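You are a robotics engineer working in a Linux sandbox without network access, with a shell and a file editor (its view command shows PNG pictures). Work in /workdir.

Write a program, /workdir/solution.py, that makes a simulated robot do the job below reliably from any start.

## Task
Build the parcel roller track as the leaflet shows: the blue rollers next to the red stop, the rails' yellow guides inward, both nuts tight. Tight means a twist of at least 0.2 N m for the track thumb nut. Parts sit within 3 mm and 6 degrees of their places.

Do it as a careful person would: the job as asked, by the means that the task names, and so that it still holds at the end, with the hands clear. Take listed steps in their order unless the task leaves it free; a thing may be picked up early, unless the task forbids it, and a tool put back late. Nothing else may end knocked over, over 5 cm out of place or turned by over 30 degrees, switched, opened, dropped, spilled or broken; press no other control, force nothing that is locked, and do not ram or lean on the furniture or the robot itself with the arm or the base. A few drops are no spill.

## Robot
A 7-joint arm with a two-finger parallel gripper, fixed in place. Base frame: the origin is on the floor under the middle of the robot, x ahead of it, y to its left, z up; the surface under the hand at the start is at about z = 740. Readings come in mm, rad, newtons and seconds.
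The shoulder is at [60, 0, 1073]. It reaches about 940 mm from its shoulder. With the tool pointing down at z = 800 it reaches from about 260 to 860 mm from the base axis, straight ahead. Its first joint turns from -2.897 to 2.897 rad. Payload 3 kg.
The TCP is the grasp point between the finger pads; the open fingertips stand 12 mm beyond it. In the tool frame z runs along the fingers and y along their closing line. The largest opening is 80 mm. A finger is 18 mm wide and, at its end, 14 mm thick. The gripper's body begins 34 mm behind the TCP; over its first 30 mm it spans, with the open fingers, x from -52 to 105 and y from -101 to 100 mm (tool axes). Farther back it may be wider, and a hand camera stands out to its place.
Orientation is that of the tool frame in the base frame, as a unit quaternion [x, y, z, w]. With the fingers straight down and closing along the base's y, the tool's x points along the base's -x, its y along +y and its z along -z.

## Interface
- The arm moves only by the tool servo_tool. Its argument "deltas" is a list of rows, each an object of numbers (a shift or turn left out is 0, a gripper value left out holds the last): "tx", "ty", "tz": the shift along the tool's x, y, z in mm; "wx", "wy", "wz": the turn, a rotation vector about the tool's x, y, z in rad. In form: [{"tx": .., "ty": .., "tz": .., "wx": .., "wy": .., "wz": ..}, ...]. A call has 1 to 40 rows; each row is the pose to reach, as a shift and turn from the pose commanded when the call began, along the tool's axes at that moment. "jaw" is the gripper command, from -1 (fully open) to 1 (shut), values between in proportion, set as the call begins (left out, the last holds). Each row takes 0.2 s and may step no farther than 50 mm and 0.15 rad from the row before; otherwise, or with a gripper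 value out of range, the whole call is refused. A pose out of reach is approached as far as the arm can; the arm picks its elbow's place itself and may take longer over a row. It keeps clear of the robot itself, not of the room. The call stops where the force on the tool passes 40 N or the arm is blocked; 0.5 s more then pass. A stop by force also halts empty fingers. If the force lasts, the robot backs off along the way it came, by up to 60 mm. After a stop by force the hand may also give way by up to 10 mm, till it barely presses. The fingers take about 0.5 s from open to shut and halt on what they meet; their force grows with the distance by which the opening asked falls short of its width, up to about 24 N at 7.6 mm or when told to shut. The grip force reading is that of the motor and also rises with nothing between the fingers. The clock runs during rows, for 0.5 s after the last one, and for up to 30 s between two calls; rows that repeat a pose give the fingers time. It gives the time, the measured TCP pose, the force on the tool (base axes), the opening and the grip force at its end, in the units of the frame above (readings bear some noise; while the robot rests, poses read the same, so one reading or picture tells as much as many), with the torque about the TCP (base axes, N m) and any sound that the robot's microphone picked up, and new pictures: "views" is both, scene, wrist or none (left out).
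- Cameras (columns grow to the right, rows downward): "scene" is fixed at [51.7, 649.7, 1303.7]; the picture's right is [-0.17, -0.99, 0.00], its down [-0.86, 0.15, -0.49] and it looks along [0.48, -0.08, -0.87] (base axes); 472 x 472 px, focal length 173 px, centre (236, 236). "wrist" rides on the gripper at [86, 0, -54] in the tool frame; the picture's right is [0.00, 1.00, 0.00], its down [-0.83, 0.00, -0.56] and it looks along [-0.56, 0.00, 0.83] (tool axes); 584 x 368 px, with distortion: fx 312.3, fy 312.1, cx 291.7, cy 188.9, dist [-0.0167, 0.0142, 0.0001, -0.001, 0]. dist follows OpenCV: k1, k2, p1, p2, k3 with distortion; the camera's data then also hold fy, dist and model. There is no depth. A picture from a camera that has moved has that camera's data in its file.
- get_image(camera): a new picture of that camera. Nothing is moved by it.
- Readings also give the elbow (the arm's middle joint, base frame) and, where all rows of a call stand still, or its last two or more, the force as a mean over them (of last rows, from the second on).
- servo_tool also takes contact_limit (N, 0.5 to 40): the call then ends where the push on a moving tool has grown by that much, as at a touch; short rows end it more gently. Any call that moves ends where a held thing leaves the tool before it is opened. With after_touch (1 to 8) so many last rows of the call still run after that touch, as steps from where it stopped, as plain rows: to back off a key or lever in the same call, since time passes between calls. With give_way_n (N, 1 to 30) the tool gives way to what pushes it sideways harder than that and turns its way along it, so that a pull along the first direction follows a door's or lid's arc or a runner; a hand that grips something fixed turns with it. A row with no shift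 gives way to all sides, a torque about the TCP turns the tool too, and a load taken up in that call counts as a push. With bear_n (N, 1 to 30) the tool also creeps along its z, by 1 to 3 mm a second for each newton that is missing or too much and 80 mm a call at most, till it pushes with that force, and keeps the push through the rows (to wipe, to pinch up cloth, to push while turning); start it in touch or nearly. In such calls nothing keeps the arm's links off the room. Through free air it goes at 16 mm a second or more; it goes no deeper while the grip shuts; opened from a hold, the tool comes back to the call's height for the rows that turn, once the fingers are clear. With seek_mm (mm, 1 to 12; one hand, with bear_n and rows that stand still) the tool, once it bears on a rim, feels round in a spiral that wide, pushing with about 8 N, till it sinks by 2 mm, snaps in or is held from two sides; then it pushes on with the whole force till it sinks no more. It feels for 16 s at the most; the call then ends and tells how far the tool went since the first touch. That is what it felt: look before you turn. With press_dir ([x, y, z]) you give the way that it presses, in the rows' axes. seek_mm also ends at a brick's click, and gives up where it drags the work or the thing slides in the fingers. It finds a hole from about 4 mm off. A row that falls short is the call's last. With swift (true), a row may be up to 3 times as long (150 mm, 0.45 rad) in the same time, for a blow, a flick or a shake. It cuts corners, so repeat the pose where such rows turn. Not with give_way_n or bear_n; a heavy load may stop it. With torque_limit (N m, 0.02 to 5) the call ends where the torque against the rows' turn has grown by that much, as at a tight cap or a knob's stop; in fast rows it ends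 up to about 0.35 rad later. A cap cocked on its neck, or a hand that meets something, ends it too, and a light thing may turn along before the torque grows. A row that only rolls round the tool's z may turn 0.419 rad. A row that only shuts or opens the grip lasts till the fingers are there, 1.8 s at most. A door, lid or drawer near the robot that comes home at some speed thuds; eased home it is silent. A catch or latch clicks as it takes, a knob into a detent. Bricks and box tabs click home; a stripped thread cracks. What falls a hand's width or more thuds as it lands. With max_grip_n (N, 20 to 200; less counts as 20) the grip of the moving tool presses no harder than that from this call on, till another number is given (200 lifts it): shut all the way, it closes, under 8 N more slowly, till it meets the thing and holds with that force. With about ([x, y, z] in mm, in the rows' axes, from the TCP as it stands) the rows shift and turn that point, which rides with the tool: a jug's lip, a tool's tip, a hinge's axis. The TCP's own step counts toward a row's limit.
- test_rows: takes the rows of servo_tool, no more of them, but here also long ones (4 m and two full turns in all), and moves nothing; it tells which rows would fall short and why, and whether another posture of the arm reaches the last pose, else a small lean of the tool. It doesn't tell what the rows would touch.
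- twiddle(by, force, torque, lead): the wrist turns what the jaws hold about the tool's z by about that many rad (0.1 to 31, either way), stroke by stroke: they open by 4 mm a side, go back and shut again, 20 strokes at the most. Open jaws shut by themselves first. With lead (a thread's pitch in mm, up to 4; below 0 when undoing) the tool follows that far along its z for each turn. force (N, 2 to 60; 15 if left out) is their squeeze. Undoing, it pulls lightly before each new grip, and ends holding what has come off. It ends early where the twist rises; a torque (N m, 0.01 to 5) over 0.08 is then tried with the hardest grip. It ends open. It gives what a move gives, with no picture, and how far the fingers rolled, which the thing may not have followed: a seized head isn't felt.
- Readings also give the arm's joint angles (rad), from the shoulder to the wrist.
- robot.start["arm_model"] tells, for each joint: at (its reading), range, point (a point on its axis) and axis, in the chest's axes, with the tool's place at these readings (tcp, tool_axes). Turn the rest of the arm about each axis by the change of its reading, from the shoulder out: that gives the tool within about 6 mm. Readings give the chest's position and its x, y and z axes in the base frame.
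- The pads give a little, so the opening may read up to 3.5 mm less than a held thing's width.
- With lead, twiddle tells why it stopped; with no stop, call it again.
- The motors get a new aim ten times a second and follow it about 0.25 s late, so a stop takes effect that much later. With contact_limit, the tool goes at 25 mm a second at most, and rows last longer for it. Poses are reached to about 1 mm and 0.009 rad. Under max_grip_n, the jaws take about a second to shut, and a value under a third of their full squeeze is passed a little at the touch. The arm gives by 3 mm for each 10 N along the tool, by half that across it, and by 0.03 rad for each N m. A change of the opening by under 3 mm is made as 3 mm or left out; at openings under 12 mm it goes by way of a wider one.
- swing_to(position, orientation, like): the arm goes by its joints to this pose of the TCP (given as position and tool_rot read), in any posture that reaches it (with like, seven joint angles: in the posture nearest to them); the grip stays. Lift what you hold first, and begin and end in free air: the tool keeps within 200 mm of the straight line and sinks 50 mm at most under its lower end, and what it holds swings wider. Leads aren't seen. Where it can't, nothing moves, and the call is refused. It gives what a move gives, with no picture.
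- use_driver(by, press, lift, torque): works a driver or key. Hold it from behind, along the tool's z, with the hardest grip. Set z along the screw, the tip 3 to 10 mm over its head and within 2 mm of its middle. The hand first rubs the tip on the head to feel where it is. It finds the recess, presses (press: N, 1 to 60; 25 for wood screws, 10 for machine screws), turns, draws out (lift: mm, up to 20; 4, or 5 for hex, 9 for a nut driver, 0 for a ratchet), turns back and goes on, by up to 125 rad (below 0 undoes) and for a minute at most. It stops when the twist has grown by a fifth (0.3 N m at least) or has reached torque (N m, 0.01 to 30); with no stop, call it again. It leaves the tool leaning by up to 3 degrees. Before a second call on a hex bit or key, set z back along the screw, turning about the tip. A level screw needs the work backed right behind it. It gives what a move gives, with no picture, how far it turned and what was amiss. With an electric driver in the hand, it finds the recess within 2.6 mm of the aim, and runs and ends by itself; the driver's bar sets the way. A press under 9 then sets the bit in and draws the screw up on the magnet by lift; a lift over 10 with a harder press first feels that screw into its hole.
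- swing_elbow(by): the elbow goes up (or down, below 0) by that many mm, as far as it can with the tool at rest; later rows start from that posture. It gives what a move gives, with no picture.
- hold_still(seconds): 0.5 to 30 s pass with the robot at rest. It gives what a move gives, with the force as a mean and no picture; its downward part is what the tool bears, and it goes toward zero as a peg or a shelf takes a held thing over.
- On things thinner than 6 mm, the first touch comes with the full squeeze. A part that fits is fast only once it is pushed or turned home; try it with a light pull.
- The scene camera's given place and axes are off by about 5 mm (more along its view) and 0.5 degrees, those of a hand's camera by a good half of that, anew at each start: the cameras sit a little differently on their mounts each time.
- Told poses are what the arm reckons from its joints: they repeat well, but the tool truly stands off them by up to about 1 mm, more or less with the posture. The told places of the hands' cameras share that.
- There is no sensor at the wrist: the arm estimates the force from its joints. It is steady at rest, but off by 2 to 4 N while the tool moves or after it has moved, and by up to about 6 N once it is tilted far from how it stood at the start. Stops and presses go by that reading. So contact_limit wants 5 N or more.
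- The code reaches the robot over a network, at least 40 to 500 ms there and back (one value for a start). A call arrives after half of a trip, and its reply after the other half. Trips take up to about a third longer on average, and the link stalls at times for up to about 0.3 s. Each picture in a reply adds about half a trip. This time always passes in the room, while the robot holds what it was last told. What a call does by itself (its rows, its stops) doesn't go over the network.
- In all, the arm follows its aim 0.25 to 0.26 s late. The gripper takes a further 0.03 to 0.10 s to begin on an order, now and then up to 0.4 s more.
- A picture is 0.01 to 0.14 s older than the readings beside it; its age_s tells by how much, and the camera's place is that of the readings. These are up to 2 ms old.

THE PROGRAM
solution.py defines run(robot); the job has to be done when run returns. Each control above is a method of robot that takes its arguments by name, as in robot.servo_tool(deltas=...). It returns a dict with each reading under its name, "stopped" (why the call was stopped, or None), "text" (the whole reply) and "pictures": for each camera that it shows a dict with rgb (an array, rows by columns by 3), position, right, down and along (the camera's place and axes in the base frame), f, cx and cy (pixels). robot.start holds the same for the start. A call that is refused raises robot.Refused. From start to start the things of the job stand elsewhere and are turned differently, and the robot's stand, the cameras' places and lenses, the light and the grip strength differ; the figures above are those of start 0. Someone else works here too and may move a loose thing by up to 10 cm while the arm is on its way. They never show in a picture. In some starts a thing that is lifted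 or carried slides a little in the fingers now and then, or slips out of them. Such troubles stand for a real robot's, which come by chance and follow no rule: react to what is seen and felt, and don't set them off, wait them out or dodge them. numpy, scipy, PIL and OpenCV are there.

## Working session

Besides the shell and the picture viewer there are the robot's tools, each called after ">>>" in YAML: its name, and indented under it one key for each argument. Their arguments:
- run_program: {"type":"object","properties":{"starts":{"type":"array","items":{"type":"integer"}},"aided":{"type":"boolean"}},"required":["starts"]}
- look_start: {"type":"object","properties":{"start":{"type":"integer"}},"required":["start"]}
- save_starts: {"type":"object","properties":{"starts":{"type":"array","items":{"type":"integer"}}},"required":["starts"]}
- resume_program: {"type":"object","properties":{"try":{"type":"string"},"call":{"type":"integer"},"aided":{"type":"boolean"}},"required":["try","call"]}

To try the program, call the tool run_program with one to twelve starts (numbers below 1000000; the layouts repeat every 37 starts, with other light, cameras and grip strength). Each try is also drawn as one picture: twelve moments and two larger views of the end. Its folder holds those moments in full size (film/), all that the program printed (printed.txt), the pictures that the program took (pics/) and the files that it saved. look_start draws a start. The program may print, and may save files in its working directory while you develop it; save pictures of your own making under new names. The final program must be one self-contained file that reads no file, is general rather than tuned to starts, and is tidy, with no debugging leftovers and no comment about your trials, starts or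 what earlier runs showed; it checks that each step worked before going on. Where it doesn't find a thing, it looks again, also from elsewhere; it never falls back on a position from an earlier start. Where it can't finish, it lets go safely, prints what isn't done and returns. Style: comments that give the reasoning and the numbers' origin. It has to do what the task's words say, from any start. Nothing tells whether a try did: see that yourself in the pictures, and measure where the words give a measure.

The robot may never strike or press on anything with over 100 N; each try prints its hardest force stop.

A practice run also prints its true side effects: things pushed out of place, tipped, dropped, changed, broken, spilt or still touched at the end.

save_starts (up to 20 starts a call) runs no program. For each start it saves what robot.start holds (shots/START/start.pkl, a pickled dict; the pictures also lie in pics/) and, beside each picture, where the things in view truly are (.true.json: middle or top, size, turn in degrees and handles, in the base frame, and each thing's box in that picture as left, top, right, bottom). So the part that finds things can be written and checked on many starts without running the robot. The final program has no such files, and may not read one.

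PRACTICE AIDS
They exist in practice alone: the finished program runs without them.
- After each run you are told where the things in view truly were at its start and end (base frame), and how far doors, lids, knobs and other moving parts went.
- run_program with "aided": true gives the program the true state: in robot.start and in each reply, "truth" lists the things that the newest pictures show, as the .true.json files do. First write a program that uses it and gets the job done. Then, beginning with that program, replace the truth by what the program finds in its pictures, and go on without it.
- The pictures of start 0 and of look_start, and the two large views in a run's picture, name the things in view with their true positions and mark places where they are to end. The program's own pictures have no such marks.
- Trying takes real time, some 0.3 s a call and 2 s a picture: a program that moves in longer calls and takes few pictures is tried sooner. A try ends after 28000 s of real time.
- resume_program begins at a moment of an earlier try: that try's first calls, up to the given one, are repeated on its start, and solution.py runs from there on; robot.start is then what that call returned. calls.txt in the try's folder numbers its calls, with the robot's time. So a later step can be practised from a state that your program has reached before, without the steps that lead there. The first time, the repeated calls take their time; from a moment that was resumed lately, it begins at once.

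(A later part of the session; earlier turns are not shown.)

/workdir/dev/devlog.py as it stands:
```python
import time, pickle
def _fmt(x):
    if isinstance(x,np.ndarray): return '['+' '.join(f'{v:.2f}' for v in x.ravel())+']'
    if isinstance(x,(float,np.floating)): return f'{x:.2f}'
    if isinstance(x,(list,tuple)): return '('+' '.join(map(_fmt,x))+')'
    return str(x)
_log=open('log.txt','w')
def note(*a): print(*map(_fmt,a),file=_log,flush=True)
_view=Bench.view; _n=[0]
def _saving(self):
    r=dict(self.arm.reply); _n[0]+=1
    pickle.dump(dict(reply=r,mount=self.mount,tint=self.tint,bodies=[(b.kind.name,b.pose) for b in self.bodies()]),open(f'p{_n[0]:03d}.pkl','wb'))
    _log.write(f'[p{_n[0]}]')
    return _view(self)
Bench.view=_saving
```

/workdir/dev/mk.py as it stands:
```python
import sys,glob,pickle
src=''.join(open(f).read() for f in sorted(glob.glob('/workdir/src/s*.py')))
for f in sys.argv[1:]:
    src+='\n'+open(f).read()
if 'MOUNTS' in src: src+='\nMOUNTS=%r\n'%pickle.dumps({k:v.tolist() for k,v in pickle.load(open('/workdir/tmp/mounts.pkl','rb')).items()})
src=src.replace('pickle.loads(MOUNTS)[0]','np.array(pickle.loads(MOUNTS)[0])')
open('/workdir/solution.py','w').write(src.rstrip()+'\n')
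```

```bash
cd /workdir; python dev/mk.py dev/devlog.py; cat src/s8_job.py
```

```text
# ---------------------------------------------------------------- choosing grips

HOVER = 45.0                              # from here the camera has a part in the middle of its picture


def crowding(gap):
    """The cost of a narrow gap beside the hand; under 1 mm it would touch."""
    return np.inf if gap < 1 else 3 / min(gap, 10)


def room_along(tools, grip, obstacles):
    gap = np.inf
    for tool in tools:
        if gap > 0:
            gap = min(gap, room(tool, grip.opening, obstacles))
    return gap


def room_to_pick(part, grip, obstacles):
    tool = part.pose @ grip.pose
    return room_along([tool, backed(tool, 15), backed(tool, HOVER), shifted(tool, Z * 15)], grip, obstacles)


def room_to_place(grip, target, obstacles):
    tool = target @ grip.pose
    return room_along([tool, shifted(tool, Z * 15), backed(tool, 30)], grip, obstacles)


def suiting(grip, poses, lean=MOST_LEAN):
    """Which of a part's poses leave the hand within this lean and off the table, given the grip."""
    ups, heights = poses[:, 2, :3], poses[:, 2, 3]
    lowest = (apply(grip.pose, hand_shape(grip.opening).corners) @ ups.T).min(0) + heights
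    return np.flatnonzero((-ups @ grip.pose[:3, 2] > np.cos(lean)) & (lowest > TABLE + 1))


class Planner:
    """Chooses which part to take, by which grip, and where to bring it."""

    def __init__(self, arm, bench):
        self.arm, self.bench = arm, bench
        self.tried = []                   # the tool's poses at all tries to take a part

    def doubt(self, tool):
        """The cost of a pose that has been tried: if the part is still there, that has failed."""
        return sum(1 + 4 * (turn_between(tool, each) < 20 * DEG) for each in self.tried if norm((tool - each)[:3, 3]) < 8)

    def cheapest(self, parts, grips, poses, costs, lean=MOST_LEAN):
        """The best of the parts, of the grips and of the poses to bring it to, with room for the hand at both
        ends; or None. The costs add up stage by stage, so that the slow checks are made for the best plans only."""
        arm, order, queue = self.arm, count(), []
        obstacles = cache(self.bench.obstacles)

        def push(cost, *plan):
            if cost < np.inf:
                heappush(queue, (cost, next(order), *plan))

        for part, grip in product(parts, grips):
            if -part.pose[2, :3] @ grip.pose[:3, 2] > np.cos(MOST_LEAN):
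                push(grip.cost, "reach", part, grip, None)
        refusals = 0
        while queue and refusals < 12:
            cost, _, stage, part, grip, target = heappop(queue)
            tool = part.pose @ grip.pose
            if stage == "reach" and len(suiting(grip, poses, lean)):
                push(cost + arm.strain(tool) + self.doubt(tool), "pick", part, grip, None)
            elif stage == "pick":
                cost += crowding(room_to_pick(part, grip, obstacles(part)))
                for k in suiting(grip, poses, lean) if cost < np.inf else ():
                    push(cost + costs[k] + arm.strain(poses[k] @ grip.pose), "place", part, grip, poses[k])
            elif stage == "place":
                push(cost + crowding(room_to_place(grip, target, obstacles(part))), "arm", part, grip, target)
            elif stage == "arm":
                note(f"  plan cost {cost:.2f}", self.bench.local(part.middle), "->", self.bench.local(target[:3, 3]), "width", grip.width, "leans", [round(lean_of(p @ grip.pose) / DEG) for p in (part.pose, target)], "yaws", [round((arm.split(p @ grip.pose)[6] - arm.bearing(p[:3, 3])) / DEG) for p in (part.pose, target)], "room", room_to_pick(part, grip, obstacles(part)), room_to_place(grip, target, obstacles(part)), round(time.process_time()))  #D
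                if cost < 4 or arm.reaches(backed(tool, HOVER), tool, target @ grip.pose):
                    return part, grip, target
                refusals += 1
        return None

    def to_seat(self, parts, seat):
        """There the hand leans by 36 degrees at most, so that the camera sees enough of the frame."""
        poses = self.bench.frame.pose @ seat.pose @ np.array(twins(seat.kind))
        return self.cheapest(parts, grips_of(seat.kind), poses, np.zeros(len(poses)), 36 * DEG)

    def to_draw(self, part):
        """A roller whose tube is out of reach is drawn out lengthwise by its axle.
        It can't be lifted that way, so its middle has to stay on the board, which is 100 wide."""
        kind, obstacles = part.kind, self.bench.obstacles(part)
        if kind not in ROLLERS or self.effort(part, grips_of(kind), obstacles) < np.inf:
            return None
        poses = np.array([part.pose @ pose_of(Z * way) for way in (-38, 38)])
        costs = [self.effort(Part(kind, pose), grips_of(kind), obstacles) for pose in poses]
        return self.cheapest([part], roller_pinches(kind, 5.8, [((0, 0, z), 4, 0) for z in (-61.5, 61.5)], 25), poses, costs)

    def to_table(self, part):
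        """The hand can tip a part by 90 degrees at best. So a fallen one is stood up on the table, or first
        laid on its side if it is upside down. Where there is no room for that, it is moved to where there is."""
        kind, axes = part.kind, part.pose[:3, :3]
        if kind is RAIL:                  # its weight lies so low that it falls onto its plate from up to 65 degrees
            stances = [(turn(X * tilt * DEG), tilt / 10) for tilt in (0, 55, 58)]
        elif kind in ROLLERS:
            stances = [(kind.stance @ twin[:3, :3], 0) for twin in twins(kind)[:9:2]]
        elif axes[2, 2] < -0.7:
            stances = [(turn(axis * tilt * DEG), 0) for axis in (X, Y) for tilt in (-115, 115)]
        else:                             # blocks and nuts right themselves from up to 24 degrees, the stop from only 10
            tilts = (-15, -10, 10, 15) if kind in (BLOCK, NUT) else ()
            stances = [(kind.stance, 0)] + [(turn(axis * tilt * DEG), abs(tilt) - 9) for axis in (X, Y) for tilt in tilts]
        tipped, costs = self.on_table(part, stances)
        plan = self.cheapest([part], grips_of(kind), tipped, costs)
        if plan:
            return plan
        tipping = [grip for grip in grips_of(kind) if len(suiting(grip, tipped))]
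        moved, costs = self.on_table(part, [(axes, 0)])
        obstacles = self.bench.obstacles(part)
        costs += [min(100, self.effort(Part(kind, pose), tipping, obstacles)) for pose in moved]
        return self.cheapest([part], grips_of(kind), moved, costs) or self.cheapest([part], grabs(part), moved, costs)

    def effort(self, part, grips, obstacles):
        """The least cost of taking a part by one of these grips."""
        least = np.inf
        for grip in grips:
            if len(suiting(grip, part.pose[None])) and (cost := grip.cost + self.arm.strain(part.pose @ grip.pose)) < least:
                least = min(least, cost + crowding(room_to_pick(part, grip, obstacles)))
        return least

    def on_table(self, part, stances):
        """Poses for a part on free spots of the table, and their costs."""
        kind, poses, costs = part.kind, [], []
        spots, space = self.bench.free_spots(part)
        for spot, (stance, cost), yaw in product(spots, stances, all_round(12)):
            poses.append(kind.pose(spot + Z * kind.height(stance), turn(Z * yaw) @ stance))
            free = space[cells(apply(poses[-1], kind.shape.corners))].min()
            costs.append(cost + 200 / free if free > 10 else np.inf)
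        return np.array(poses), np.array(costs)

    def detour(self, goal):
        """Poses to pass on the way to a goal, so that a part that slips out can be taken up again."""
        bench, here = self.bench, self.arm.pose
        kind = bench.held.kind
        if kind in ROLLERS:
            # One that falls alongside others lodges between them. So it is drawn off the
            # board lengthwise, and crosses those in the frame before it is turned.
            axis = unit(bench.held.pose[:3, 2] * (1, 1, 0))
            drawn = shifted(here, axis * np.clip(axis @ (goal - here)[:3, 3], -100, 100))
            return [drawn, pose_of(goal[:3, 3], here[:3, :3])] if kind is BLUE else [drawn]
        if kind not in (BLOCK, NUT):
            return []
        # The fingers can't get a block out of the empty socket, nor a nut from between the rollers and a guide.
        middle, half = ((SOCKET_X, 0), (38, 61)) if kind is BLOCK else ((0, 0), (165, PIN_Y - 4))
        ends = bench.local([here[:3, 3], goal[:3, 3]])
        corners = [np.r_[middle + np.add(half, 7) * signs, ends[1, 2]] for signs in product((-1, 1), repeat=2)]

        def length(via):
            way = np.vstack([np.linspace(a, b, 30) for a, b in zip([ends[0], *via], [*via, ends[1]])])[:, :2]
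            over = (np.abs(way[1:] - middle) < half).all(1)
            return np.linalg.norm(np.diff(way, axis=0), axis=1) @ (1 + 20 * over)

        via = min((via for number in range(3) for via in permutations(corners, number)), key=length)
        turns = self.arm.between(here, goal, 10, 0.02)
        return [pose_of(apply(bench.frame.pose, corner), turns[len(turns) * (k + 1) // (len(via) + 1)][:3, :3])
                for k, corner in enumerate(via)]


# ---------------------------------------------------------------- the job

# The twist, in N m, that counts as tight after each minute of turning; the 6.4 turns take three. The arm
# may read up to 0.2 more than the nut gets, but weak fingers slip a little before it reads 0.4.
TWISTS = (0.4, 0.4, 0.4, 0.4, 0.4, 0.36, 0.33, 0.3)


class Fitter:
    """Takes parts from the table and puts them into their seats."""

    def __init__(self, arm, bench):
        self.arm, self.bench, self.planner = arm, bench, Planner(arm, bench)
        self.grip = self.origin = None    # how the held part was taken, and where it was then

    def pick(self, part, grip):
        arm, bench = self.arm, self.bench
        before = part.middle
        self.planner.tried.append(part.pose @ grip.pose)
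        bench.travel(backed(part.pose @ grip.pose, HOVER), opening=grip.opening, picture=True)
        # Someone may have moved it, or put a block beside it, while the arm was on its way.
        view, part.score = bench.view(), 0
        gone = bench.review(view)
        bench.scan(view, [BLOCK] if part.kind is BLOCK else [], before, 150)
        note("  hover", part.middle - before, part.score, gone and "GONE")  #D
        if part.score == 0 and not part.sure and part not in gone:
            gone.insert(0, part)
        for other in gone:
            bench.seek_anew(other)
        if gone or room_to_pick(part, grip, bench.obstacles(part)) < 0.5:
            raise Trouble("things are no longer where they were")
        tool = part.pose @ grip.pose
        arm.move(backed(tool, 16))
        arm.settle(backed(tool, 16), 0.7)
        met = arm.go(tool, contact_limit=7) and norm((arm.pose - tool)[:3, 3]) > 2
        if not met:
            arm.jaws(0)
        note("  shut", met, arm.width, apply(inverse(tool), arm.pose[:3, 3]))  #D
        if met or not grip.width - grip.give < arm.width < grip.width + 2:
            self.let_go(grip.opening)
            bench.seek_anew(part)
            raise Trouble("the fingers did not get hold of the part")
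        # The pads centre the part and square it; along their faces it stays as it stood.
        drift = inverse(arm.pose) @ tool
        bench.hold = pose_of(drift[:3, 3] * (1, 0, 1), turn(turn_vector(drift[:3, :3]) * Y)) @ inverse(grip.pose)
        bench.held, arm.gripping = part, arm.width
        self.grip, self.origin = grip, part.pose
        bench.loose.remove(part)
        # Out of the frame it is lifted gently at first. No part weighs over 5 N; more means that it is caught.
        if bench.frame.distance(part.skin).min() < 20 and arm.go(shifted(arm.pose, Z * 10), contact_limit=12):
            self.let_go(grip.opening)
            bench.find_frame_again()
            bench.hunt(part.kind, part.middle)
            raise Trouble("the part is caught on something")

    def let_go(self, opening):
        """Opens the jaws and draws the fingers back along their length."""
        self.bench.held = None
        self.arm.jaws(opening)
        self.arm.go(backed(self.arm.pose, HOVER), picture=True)

    def check_hold(self, view):
        """Fits the part as it sits in the fingers, where it may have slid down."""
        bench, part, tool = self.bench, self.bench.held, self.arm.pose
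        bench.screened(view, *bench.bodies())
        closing = tool[:3, 1]
        axes = np.c_[unit(np.cross(closing, Z)), closing, np.cross(unit(np.cross(closing, Z)), closing)]
        # A small part's distance from the camera is too vague to tell a shift along the pads from a slide.
        spread = (0.04 if part.kind.radius < 30 else 1, 0.1, 2, 0.003, 0.03, 0.006)
        best, surest = None, 0.45
        for slide in (0, 2.5, 5, 8, 12):
            guess = shifted(tool @ bench.hold, -Z * slide)
            pose = fit([view], part.shape, guess, spread, apply(inverse(guess), tool[:3, 3]), axes, (6, 4, 3, 2, 1.5, 1))
            support = view.support(part.shape, pose)[0]
            if support > surest + 0.05:
                best, surest = pose, support
            if surest > 0.75:
                break
        was = tool @ bench.hold; note("  in hand", *(["NONE"] if best is None else [axes.T @ (apply(best, part.kind.middle) - apply(was, part.kind.middle)), axes.T @ turn_vector(best[:3, :3] @ was[:3, :3].T) / DEG]), surest)  #D
        if best is not None:
            bench.hold = inverse(tool) @ best

    def check_frame(self, view):
        """Fits the frame in the same picture as the part, so that the arm's own error drops out.
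        Returns whether it is there."""
        bench, frame = self.bench, self.bench.frame
        pivot = bench.local(self.arm.pose[:3, 3])
        pose = fit([bench.screened(view, frame)], frame.shape, frame.pose, (1, 1, 0.03, 0, 0, 0.0005), pivot)
        support, shown = view.support(frame.shape, pose)
        note("  frame", bench.local(apply(pose, pivot)) - pivot, (heading(pose[:3, 0]) - heading(frame.pose[:3, 0])) / DEG, support, shown)  #D
        if support > 0.6:
            frame.pose = pose
        return support > 0.45

    def insert(self, seat, place):
        """Lowers the held part into its seat."""
        arm, bench = self.arm, self.bench

        def tool_at(height):
            return shifted(bench.frame.pose @ place @ inverse(bench.hold), Z * height)

        bench.travel(*self.planner.detour(tool_at(seat.entry + 8)), tool_at(seat.entry + 8), picture=True)
        for attempt in range(4):
            view = bench.view()
            self.check_hold(view)
            if not self.check_frame(view) and attempt == 0:
                bench.find_frame_again()
                bench.travel(tool_at(seat.entry + 8), picture=True)
                continue
            arm.settle(tool_at(seat.entry + 2), 0.35 if seat.kind in (RAIL, NUT) else 0.55)
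            home = tool_at(seat.thread)[2, 3]
            if arm.sink(home + 2.5, contact_limit=10):        # it has met a rim: feel round for the way in
                note("  blocked", arm.pose[2, 3] - home, np.array(arm.reply["contact_force"]))  #D
                arm.servo([arm.pose] * 5, bear_n=10, seek_mm=3, press_dir=list(-arm.pose[2, :3]))
            reached = arm.press(home - 2)
            note("  down", (arm.pose - tool_at(seat.thread))[:3, 3], np.array(arm.reply["contact_force"]))  #D
            if reached < home + 2.5:      # on a rim it would stand at least 5 higher
                return
            arm.move(shifted(arm.pose, Z * (seat.entry + 8)), tool_at(seat.entry + 8), picture=True)
        raise Trouble("the part does not go into its seat")

    def put_down(self, target):
        """Sets the held part down, and looks how it has come to rest."""
        arm, bench, part, grip = self.arm, self.bench, self.bench.held, self.grip
        bench.travel(shifted(target @ inverse(bench.hold), Z * 15), picture=True)
        self.check_hold(bench.view())
        # The grip stays as planned, since there may be just room for that; only a slide is made up for.
        tool = target @ grip.pose
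        sunk = Part(part.kind, target).bottom - Part(part.kind, tool @ bench.hold).bottom
        arm.move(shifted(tool, Z * (sunk + 4)))
        arm.press(tool[2, 3] + max(sunk, 0))
        self.let_go(grip.opening)
        bench.hunt(part.kind, apply(target, part.kind.middle))

    def draw(self, target):
        """Slides the held part along, and looks where it lies."""
        part = self.bench.held
        self.arm.go(target @ self.grip.pose, stride=5, contact_limit=10)
        self.let_go(self.grip.opening)
        self.bench.hunt(part.kind, apply(target, part.kind.middle))

    def inspect(self, seat):
        """Looks whether the part just released sits in its seat. The tilt of a long one shows only from the side."""
        bench, kind = self.bench, seat.kind
        views = [bench.view()]
        part = Part(kind, bench.frame.pose @ shifted(seat.pose, Z * seat.thread))
        if kind is not BLOCK:
            across = heading(part.pose[:3, 1 if kind is RAIL else 0]) - self.arm.bearing(part.middle)
            views.append(bench.look(part.middle, 150 + kind.radius / 2, wrapped(across, np.pi) / DEG))
        for look_again in (False, True):
            if look_again:                # the frame stands loose, and may have been pushed
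                bench.find_frame_again()
            views = [bench.screened(view) for view in views]
            part = refined(views, Part(kind, bench.frame.pose @ shifted(seat.pose, Z * seat.thread)), 1.5, new=False)
            if part.score < 0.6:
                part = polished(views, part, new=False)
            note("  inspect", part.score, getattr(part, "info", None))  #D
            if part.score > 0.45 and seat.admit(part, bench.frame):
                return
        bench.hunt(kind, part.middle)

    def advance(self, seat):
        """Does the next thing that brings a part nearer to this seat."""
        bench, planner = self.bench, self.planner
        bench.limber()
        parts = [part for part in bench.loose if part.kind is seat.kind]
        if not parts:
            bench.survey()
            bench.hunt(seat.kind, bench.frame.middle)
            if seat.kind in bench.missing():
                raise GiveUp(f"no {seat.kind.name} is to be found")
            return
        for part in parts:
            if seat.admit(part, bench.frame):         # it has fallen right into place
                bench.loose.remove(part)
                return
        # What has fallen on or against the frame goes first, before it is built in.
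        fallen = [part for part in parts if bench.frame.distance(part.skin).min() < 15]
        for group in [fallen, [part for part in parts if part not in fallen]]:
            if plan := planner.to_seat(group, seat):
                part, grip, target = plan
                place = inverse(bench.frame.pose) @ target
                self.pick(part, grip)
                self.insert(seat, place)
                self.let_go(grip.opening)
                self.inspect(seat)
                return
            for part in group:
                if plan := planner.to_draw(part):
                    self.pick(*plan[:2])
                    self.draw(plan[2])
                    return
                if plan := planner.to_table(part):
                    self.pick(*plan[:2])
                    self.put_down(plan[2])
                    return
        for part in parts:                # perhaps it does not lie as it seemed to
            bench.seek_anew(part)
        raise Trouble("the fingers find no way to take the part")

    def tighten(self, seat):
        """Runs a nut down its stud until the twist is reached, and looks that it has come down to the rail."""
        arm, bench = self.arm, self.bench

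        def tool_at(yaw):                 # the pads on the upper 12 mm, which is the head
            return pose_of(apply(bench.frame.pose @ seat.pose, Z * (31 + seat.thread)), facing(yaw))

        bench.travel(backed(tool_at(arm.bearing(seat.part.middle)), 25), opening=38)
        for enough in TWISTS:
            arm.settle(tool_at(arm.split(arm.pose)[6]), 0.5)
            rolled, twist = arm.screw(0.5)
            seat.thread = max(0, seat.thread - rolled / (2 * np.pi))
            if twist >= enough:
                break
        self.let_go(40)
        bench.find_frame_again()          # the strokes make it creep by up to 3 mm
        seat.thread, seat.part = 0, None
        self.inspect(seat)
        seat.tight = twist >= enough and bool(seat.part) and seat.thread < 2.5

    def fill(self, seat):
        arm, bench = self.arm, self.bench
        for _ in range(16):
            try:
                if bench.held:            # something went wrong on the way: start afresh
                    self.put_down(self.origin)
                elif seat.part:
                    self.tighten(seat)
                else:
                    self.advance(seat)
            except Slipped as trouble:
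                print(f"{seat.name}: {trouble}")
                part, bench.held = bench.held, None
                place = apply(arm.pose @ bench.hold, part.kind.middle)
                note("  DROP", part.kind.name, bench.local(place))  #D
                bench.hunt(part.kind, place)
            except Trouble as trouble:
                print(f"{seat.name}: {trouble}")
                note("  TROUBLE", trouble)  #D
            if seat.done:
                return
        raise GiveUp(f"{seat.name}: too many tries")

    def withdraw(self):
        """Puts back what the hand still holds, and lifts it well clear of everything."""
        arm, bench = self.arm, self.bench
        try:
            if bench.held:
                self.put_down(self.origin)
        except Trouble as trouble:
            print(f"Putting the part back: {trouble}")
        if bench.held and arm.gripping:   # let it down where it is, till it touches
            arm.gripping = 0.0
            arm.sink(TABLE + 14, contact_limit=7)
            self.let_go(self.grip.opening)
        arm.go(shifted(arm.pose, Z * max(0, TABLE + 220 - arm.pose[2, 3])))


def run(robot):
    seats = leaflet_steps()
    arm = Arm(robot)
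    bench = Bench(arm, seats)
    fitter = Fitter(arm, bench)
    try:
        bench.find_frame()
        bench.find_leaflet()
        bench.survey()
        for seat in seats:
            note(seat.name, arm.reply["time_s"], round(time.process_time()))  #D
            fitter.fill(seat)
    except (GiveUp, robot.Refused) as reason:
        note("NOT DONE", reason)  #D
        print(f"Stopping: {reason}")
    fitter.withdraw()
    undone = [seat.name for seat in seats if not seat.done]
    print("Not done: " + "; ".join(undone) if undone else "The track is built and both nuts are tight.")
```

```bash
cd /workdir; grep -n -i "no longer\|trouble\|slip\|hunt\|gone\|  new" runs/031_start125/log.txt | cut -c1-220 | tail -40; cat runs/031_start125/printed.txt | head
```

```text
4:[p7]  new block [246.75 26.90 11.27] up [0.00 0.00 1.00] 0.82 ((0.82 1.00 0.00 1.00))
5:  new block [209.64 -7.50 11.27] up [0.00 0.00 1.00] 0.79 ((0.79 1.00 0.00 1.00))
6:  new stop [317.36 -35.97 31.94] up [0.00 0.00 1.00] 0.89 ((0.89 1.00 0.00 1.00))
7:  new nut [252.93 -25.02 15.94] up [0.00 0.00 1.00] 1.00 ((1.00 1.00 0.00 1.00))
8:  new nut [241.82 87.52 15.94] up [0.00 0.00 1.00] 0.86 ((0.86 1.00 0.00 1.00))
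9:[p8]  new block [266.69 -260.31 11.27] up [0.00 0.00 1.00] 0.91 ((0.91 1.00 0.00 1.00))
10:  new block [167.69 -261.08 11.27] up [0.00 0.00 1.00] 0.85 ((0.85 1.00 0.00 1.00))
11:  new block [288.33 -224.38 11.27] up [0.00 0.00 1.00] 0.84 ((0.84 1.00 0.00 1.00))
12:  new block [182.57 -211.16 11.27] up [0.00 0.00 1.00] 0.77 ((0.77 1.00 0.00 1.00))
13:  new block [269.30 -157.44 11.27] up [0.00 0.00 1.00] 0.72 ((0.72 1.00 0.00 1.00))
14:  new block [164.73 -175.25 11.27] up [0.00 0.00 1.00] 0.70 ((0.70 1.00 0.00 1.00))
15:[p9]  new block [242.02 -119.24 11.27] up [0.00 0.00 1.00] 0.71 ((0.73 1.00 0.00 0.78))
16:  new rail [-33.48 -253.18 17.94] up [0.00 0.00 1.00] 0.89 ((0.89 1.00 0.00 0.98))
17:  new rail [-34.34 -177.71 17.94] up [0.00 0.00 1.00] 0.82 ((0.82 1.00 0.00 1.00))
18:[p10]  new steel roller [-269.67 -45.01 19.04] up [0.00 1.00 0.00] 0.87 ((0.87 0.95 0.00 1.00))
19:  new steel roller [-261.66 66.89 19.04] up [0.00 1.00 0.00] 0.80 ((0.80 0.90 0.00 1.00))
20:  new steel roller [-273.05 -101.08 19.04] up [0.00 1.00 0.00] 0.77 ((0.77 0.95 0.00 1.00))
21:  new blue roller [-265.29 10.74 19.04] up [0.00 1.00 0.00] 0.83 ((0.83 1.00 0.00 1.00))
22:  new blue roller [-276.50 -157.12 19.04] up [0.00 1.00 0.00] 0.80 ((0.80 1.00 0.00 1.00))
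23:[p11][p12][p13][p14][p15][p16][p17]  new block [344.13 -218.98 11.27] up [0.00 0.00 1.00] 0.79 ((0.79 1.00 0.00 1.00))
77:[p33]  gone block [344.11 -219.38 11.26] 0.04 ((0.10 0.35 0.00 1.00))
78:  new block [285.53 -185.94 11.26] up [0.00 0.00 1.00] 0.84 ((0.84 1.00 0.00 1.00))
79:  hover [0.00 0.00 0.00] 0 GONE
80:  TROUBLE things are no longer where they were
188:[p70][p71][p72]  hunt stop 0 [306.17 -34.24 19.80] 66
189:  new stop [307.14 -68.48 7.96] up [1.00 -0.00 0.04] 0.75 ((0.55 1.00 0.00 1.00) (0.95 1.00 0.00 1.00) (0.75 1.00 0.00 1.00))
194:[p76][p77][p78]  hunt stop 0 [307.14 -68.48 19.80] 79
195:  new stop [306.97 -68.48 7.60] up [1.00 -0.00 -0.00] 0.82 ((0.75 1.00 0.00 1.00) (0.98 1.00 0.00 1.00) (0.74 1.00 0.00 1.00))
197:  TROUBLE things are no longer where they were
204:[p83][p84][p85]  hunt stop 0 [280.95 -138.60 19.80] 93
205:  new stop [281.38 -137.30 7.25] up [1.00 0.00 0.01] 0.76 ((0.63 1.00 0.00 1.00) (0.96 1.00 0.00 1.00) (0.69 1.00 0.00 1.00))
210:  TROUBLE things are no longer where they were
219:[p91][p92][p93]  hunt stop 0 [266.85 -176.36 19.80] 104
220:  new stop [267.49 -175.61 32.37] up [0.00 -0.00 1.00] 0.93 ((0.95 1.00 0.00 1.00) (1.00 1.00 0.00 1.00) (0.85 1.00 0.00 1.00))
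block at 0 in the near wall: things are no longer where they were
red stop: the part slipped out of the fingers
red stop: things are no longer where they were
red stop: things are no longer where they were
The track is built and both nuts are tight.
```

```bash
cd /workdir; sed -n 184,226p runs/031_start125/log.txt | cut -c1-260
```

```text
[p69]  hover [-0.90 0.82 0.00] 1.74 ()
  shut None 13.50 [-0.77 0.50 -0.50]
   stop: stopped in row 4: the held thing left the tool; the commanded pose is  ()
  DROP stop [306.17 -34.24 70.10]
[p70][p71][p72]  hunt stop 0 [306.17 -34.24 19.80] 66
  new stop [307.14 -68.48 7.96] up [1.00 -0.00 0.04] 0.75 ((0.55 1.00 0.00 1.00) (0.95 1.00 0.00 1.00) (0.75 1.00 0.00 1.00))
[p73][p74]  foot (-0.06 0.25)
  plan cost 17.78 [307.14 -68.48 7.96] -> [271.53 -169.16 9.17] width 60 leans (2 2) yaws (-2 177) room 6.92 6.95 78
   test_rows every row is in reach
[p75]  hover [0.00 0.00 0.00] 0 ()
[p76][p77][p78]  hunt stop 0 [307.14 -68.48 19.80] 79
  new stop [306.97 -68.48 7.60] up [1.00 -0.00 -0.00] 0.82 ((0.75 1.00 0.00 1.00) (0.98 1.00 0.00 1.00) (0.74 1.00 0.00 1.00))
[p79][p80]  foot (-0.03 0.36)
  TROUBLE things are no longer where they were
  plan cost 18.05 [306.97 -68.48 7.60] -> [271.62 -169.21 6.81] width 60 leans (0 0) yaws (178 -3) room 7.79 7.03 92
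   test_rows every row is in reach
[p81]  hover [-0.58 -0.53 0.00] 1.89 ()
  shut None 59.10 [0.34 0.25 0.12]
[p82]  in hand [1.23 -0.14 -2.29] [-0.43 -3.49 0.25] 0.67
  press 0.45 [-1.00 1.30 -0.40]
[p83][p84][p85]  hunt stop 0 [280.95 -138.60 19.80] 93
  new stop [281.38 -137.30 7.25] up [1.00 0.00 0.01] 0.76 ((0.63 1.00 0.00 1.00) (0.96 1.00 0.00 1.00) (0.69 1.00 0.00 1.00))
[p86][p87]  foot (0.20 -0.36)
  plan cost 25.54 [281.38 -137.30 7.25] -> [266.85 -176.36 -0.20] width 60 leans (45 45) yaws (-3 173) room 1.00 10.99 103
   test_rows every row is in reach
[p88]  hover [0.62 0.29 0.00] 1.40 ()
  TROUBLE things are no longer where they were
  plan cost 27.44 [281.67 -136.69 7.25] -> [266.85 -176.36 -0.20] width 60 leans (50 40) yaws (-3 173) room 1.87 1.25 103
   test_rows every row is in reach
[p89]  hover [0.41 0.80 0.00] 1.52 ()
  shut None 59.70 [-0.63 0.58 0.41]
[p90]  in hand [0.19 -0.01 -1.50] [-0.06 -0.56 0.18] 1.00
  press 0.49 [-0.20 2.20 -1.60]
  untwist [-0.29 -0.02 0.93 2.19 0.02 0.96 -0.02]
  untwisted [0.14 -0.01 0.49 2.19 0.01 0.96 -0.01] None
[p91][p92][p93]  hunt stop 0 [266.85 -176.36 19.80] 104
  new stop [267.49 -175.61 32.37] up [0.00 -0.00 1.00] 0.93 ((0.95 1.00 0.00 1.00) (1.00 1.00 0.00 1.00) (0.85 1.00 0.00 1.00))
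  foot (1.00 -1.00)
  plan cost 2.32 [267.49 -175.61 32.37] -> [129.50 0.00 6.00] width 14 leans (5 5) yaws (84 -3) room 12.00 5.28 113
[p94]  hover [0.05 0.14 0.00] 1.89 ()
  shut None 13.50 [0.37 0.29 0.48]
[p95]  in hand [-0.68 -0.06 0.85] [0.16 -0.03 -0.19] 1.00
  frame [-0.19 -0.02 0.02] -0.07 0.75 115
```

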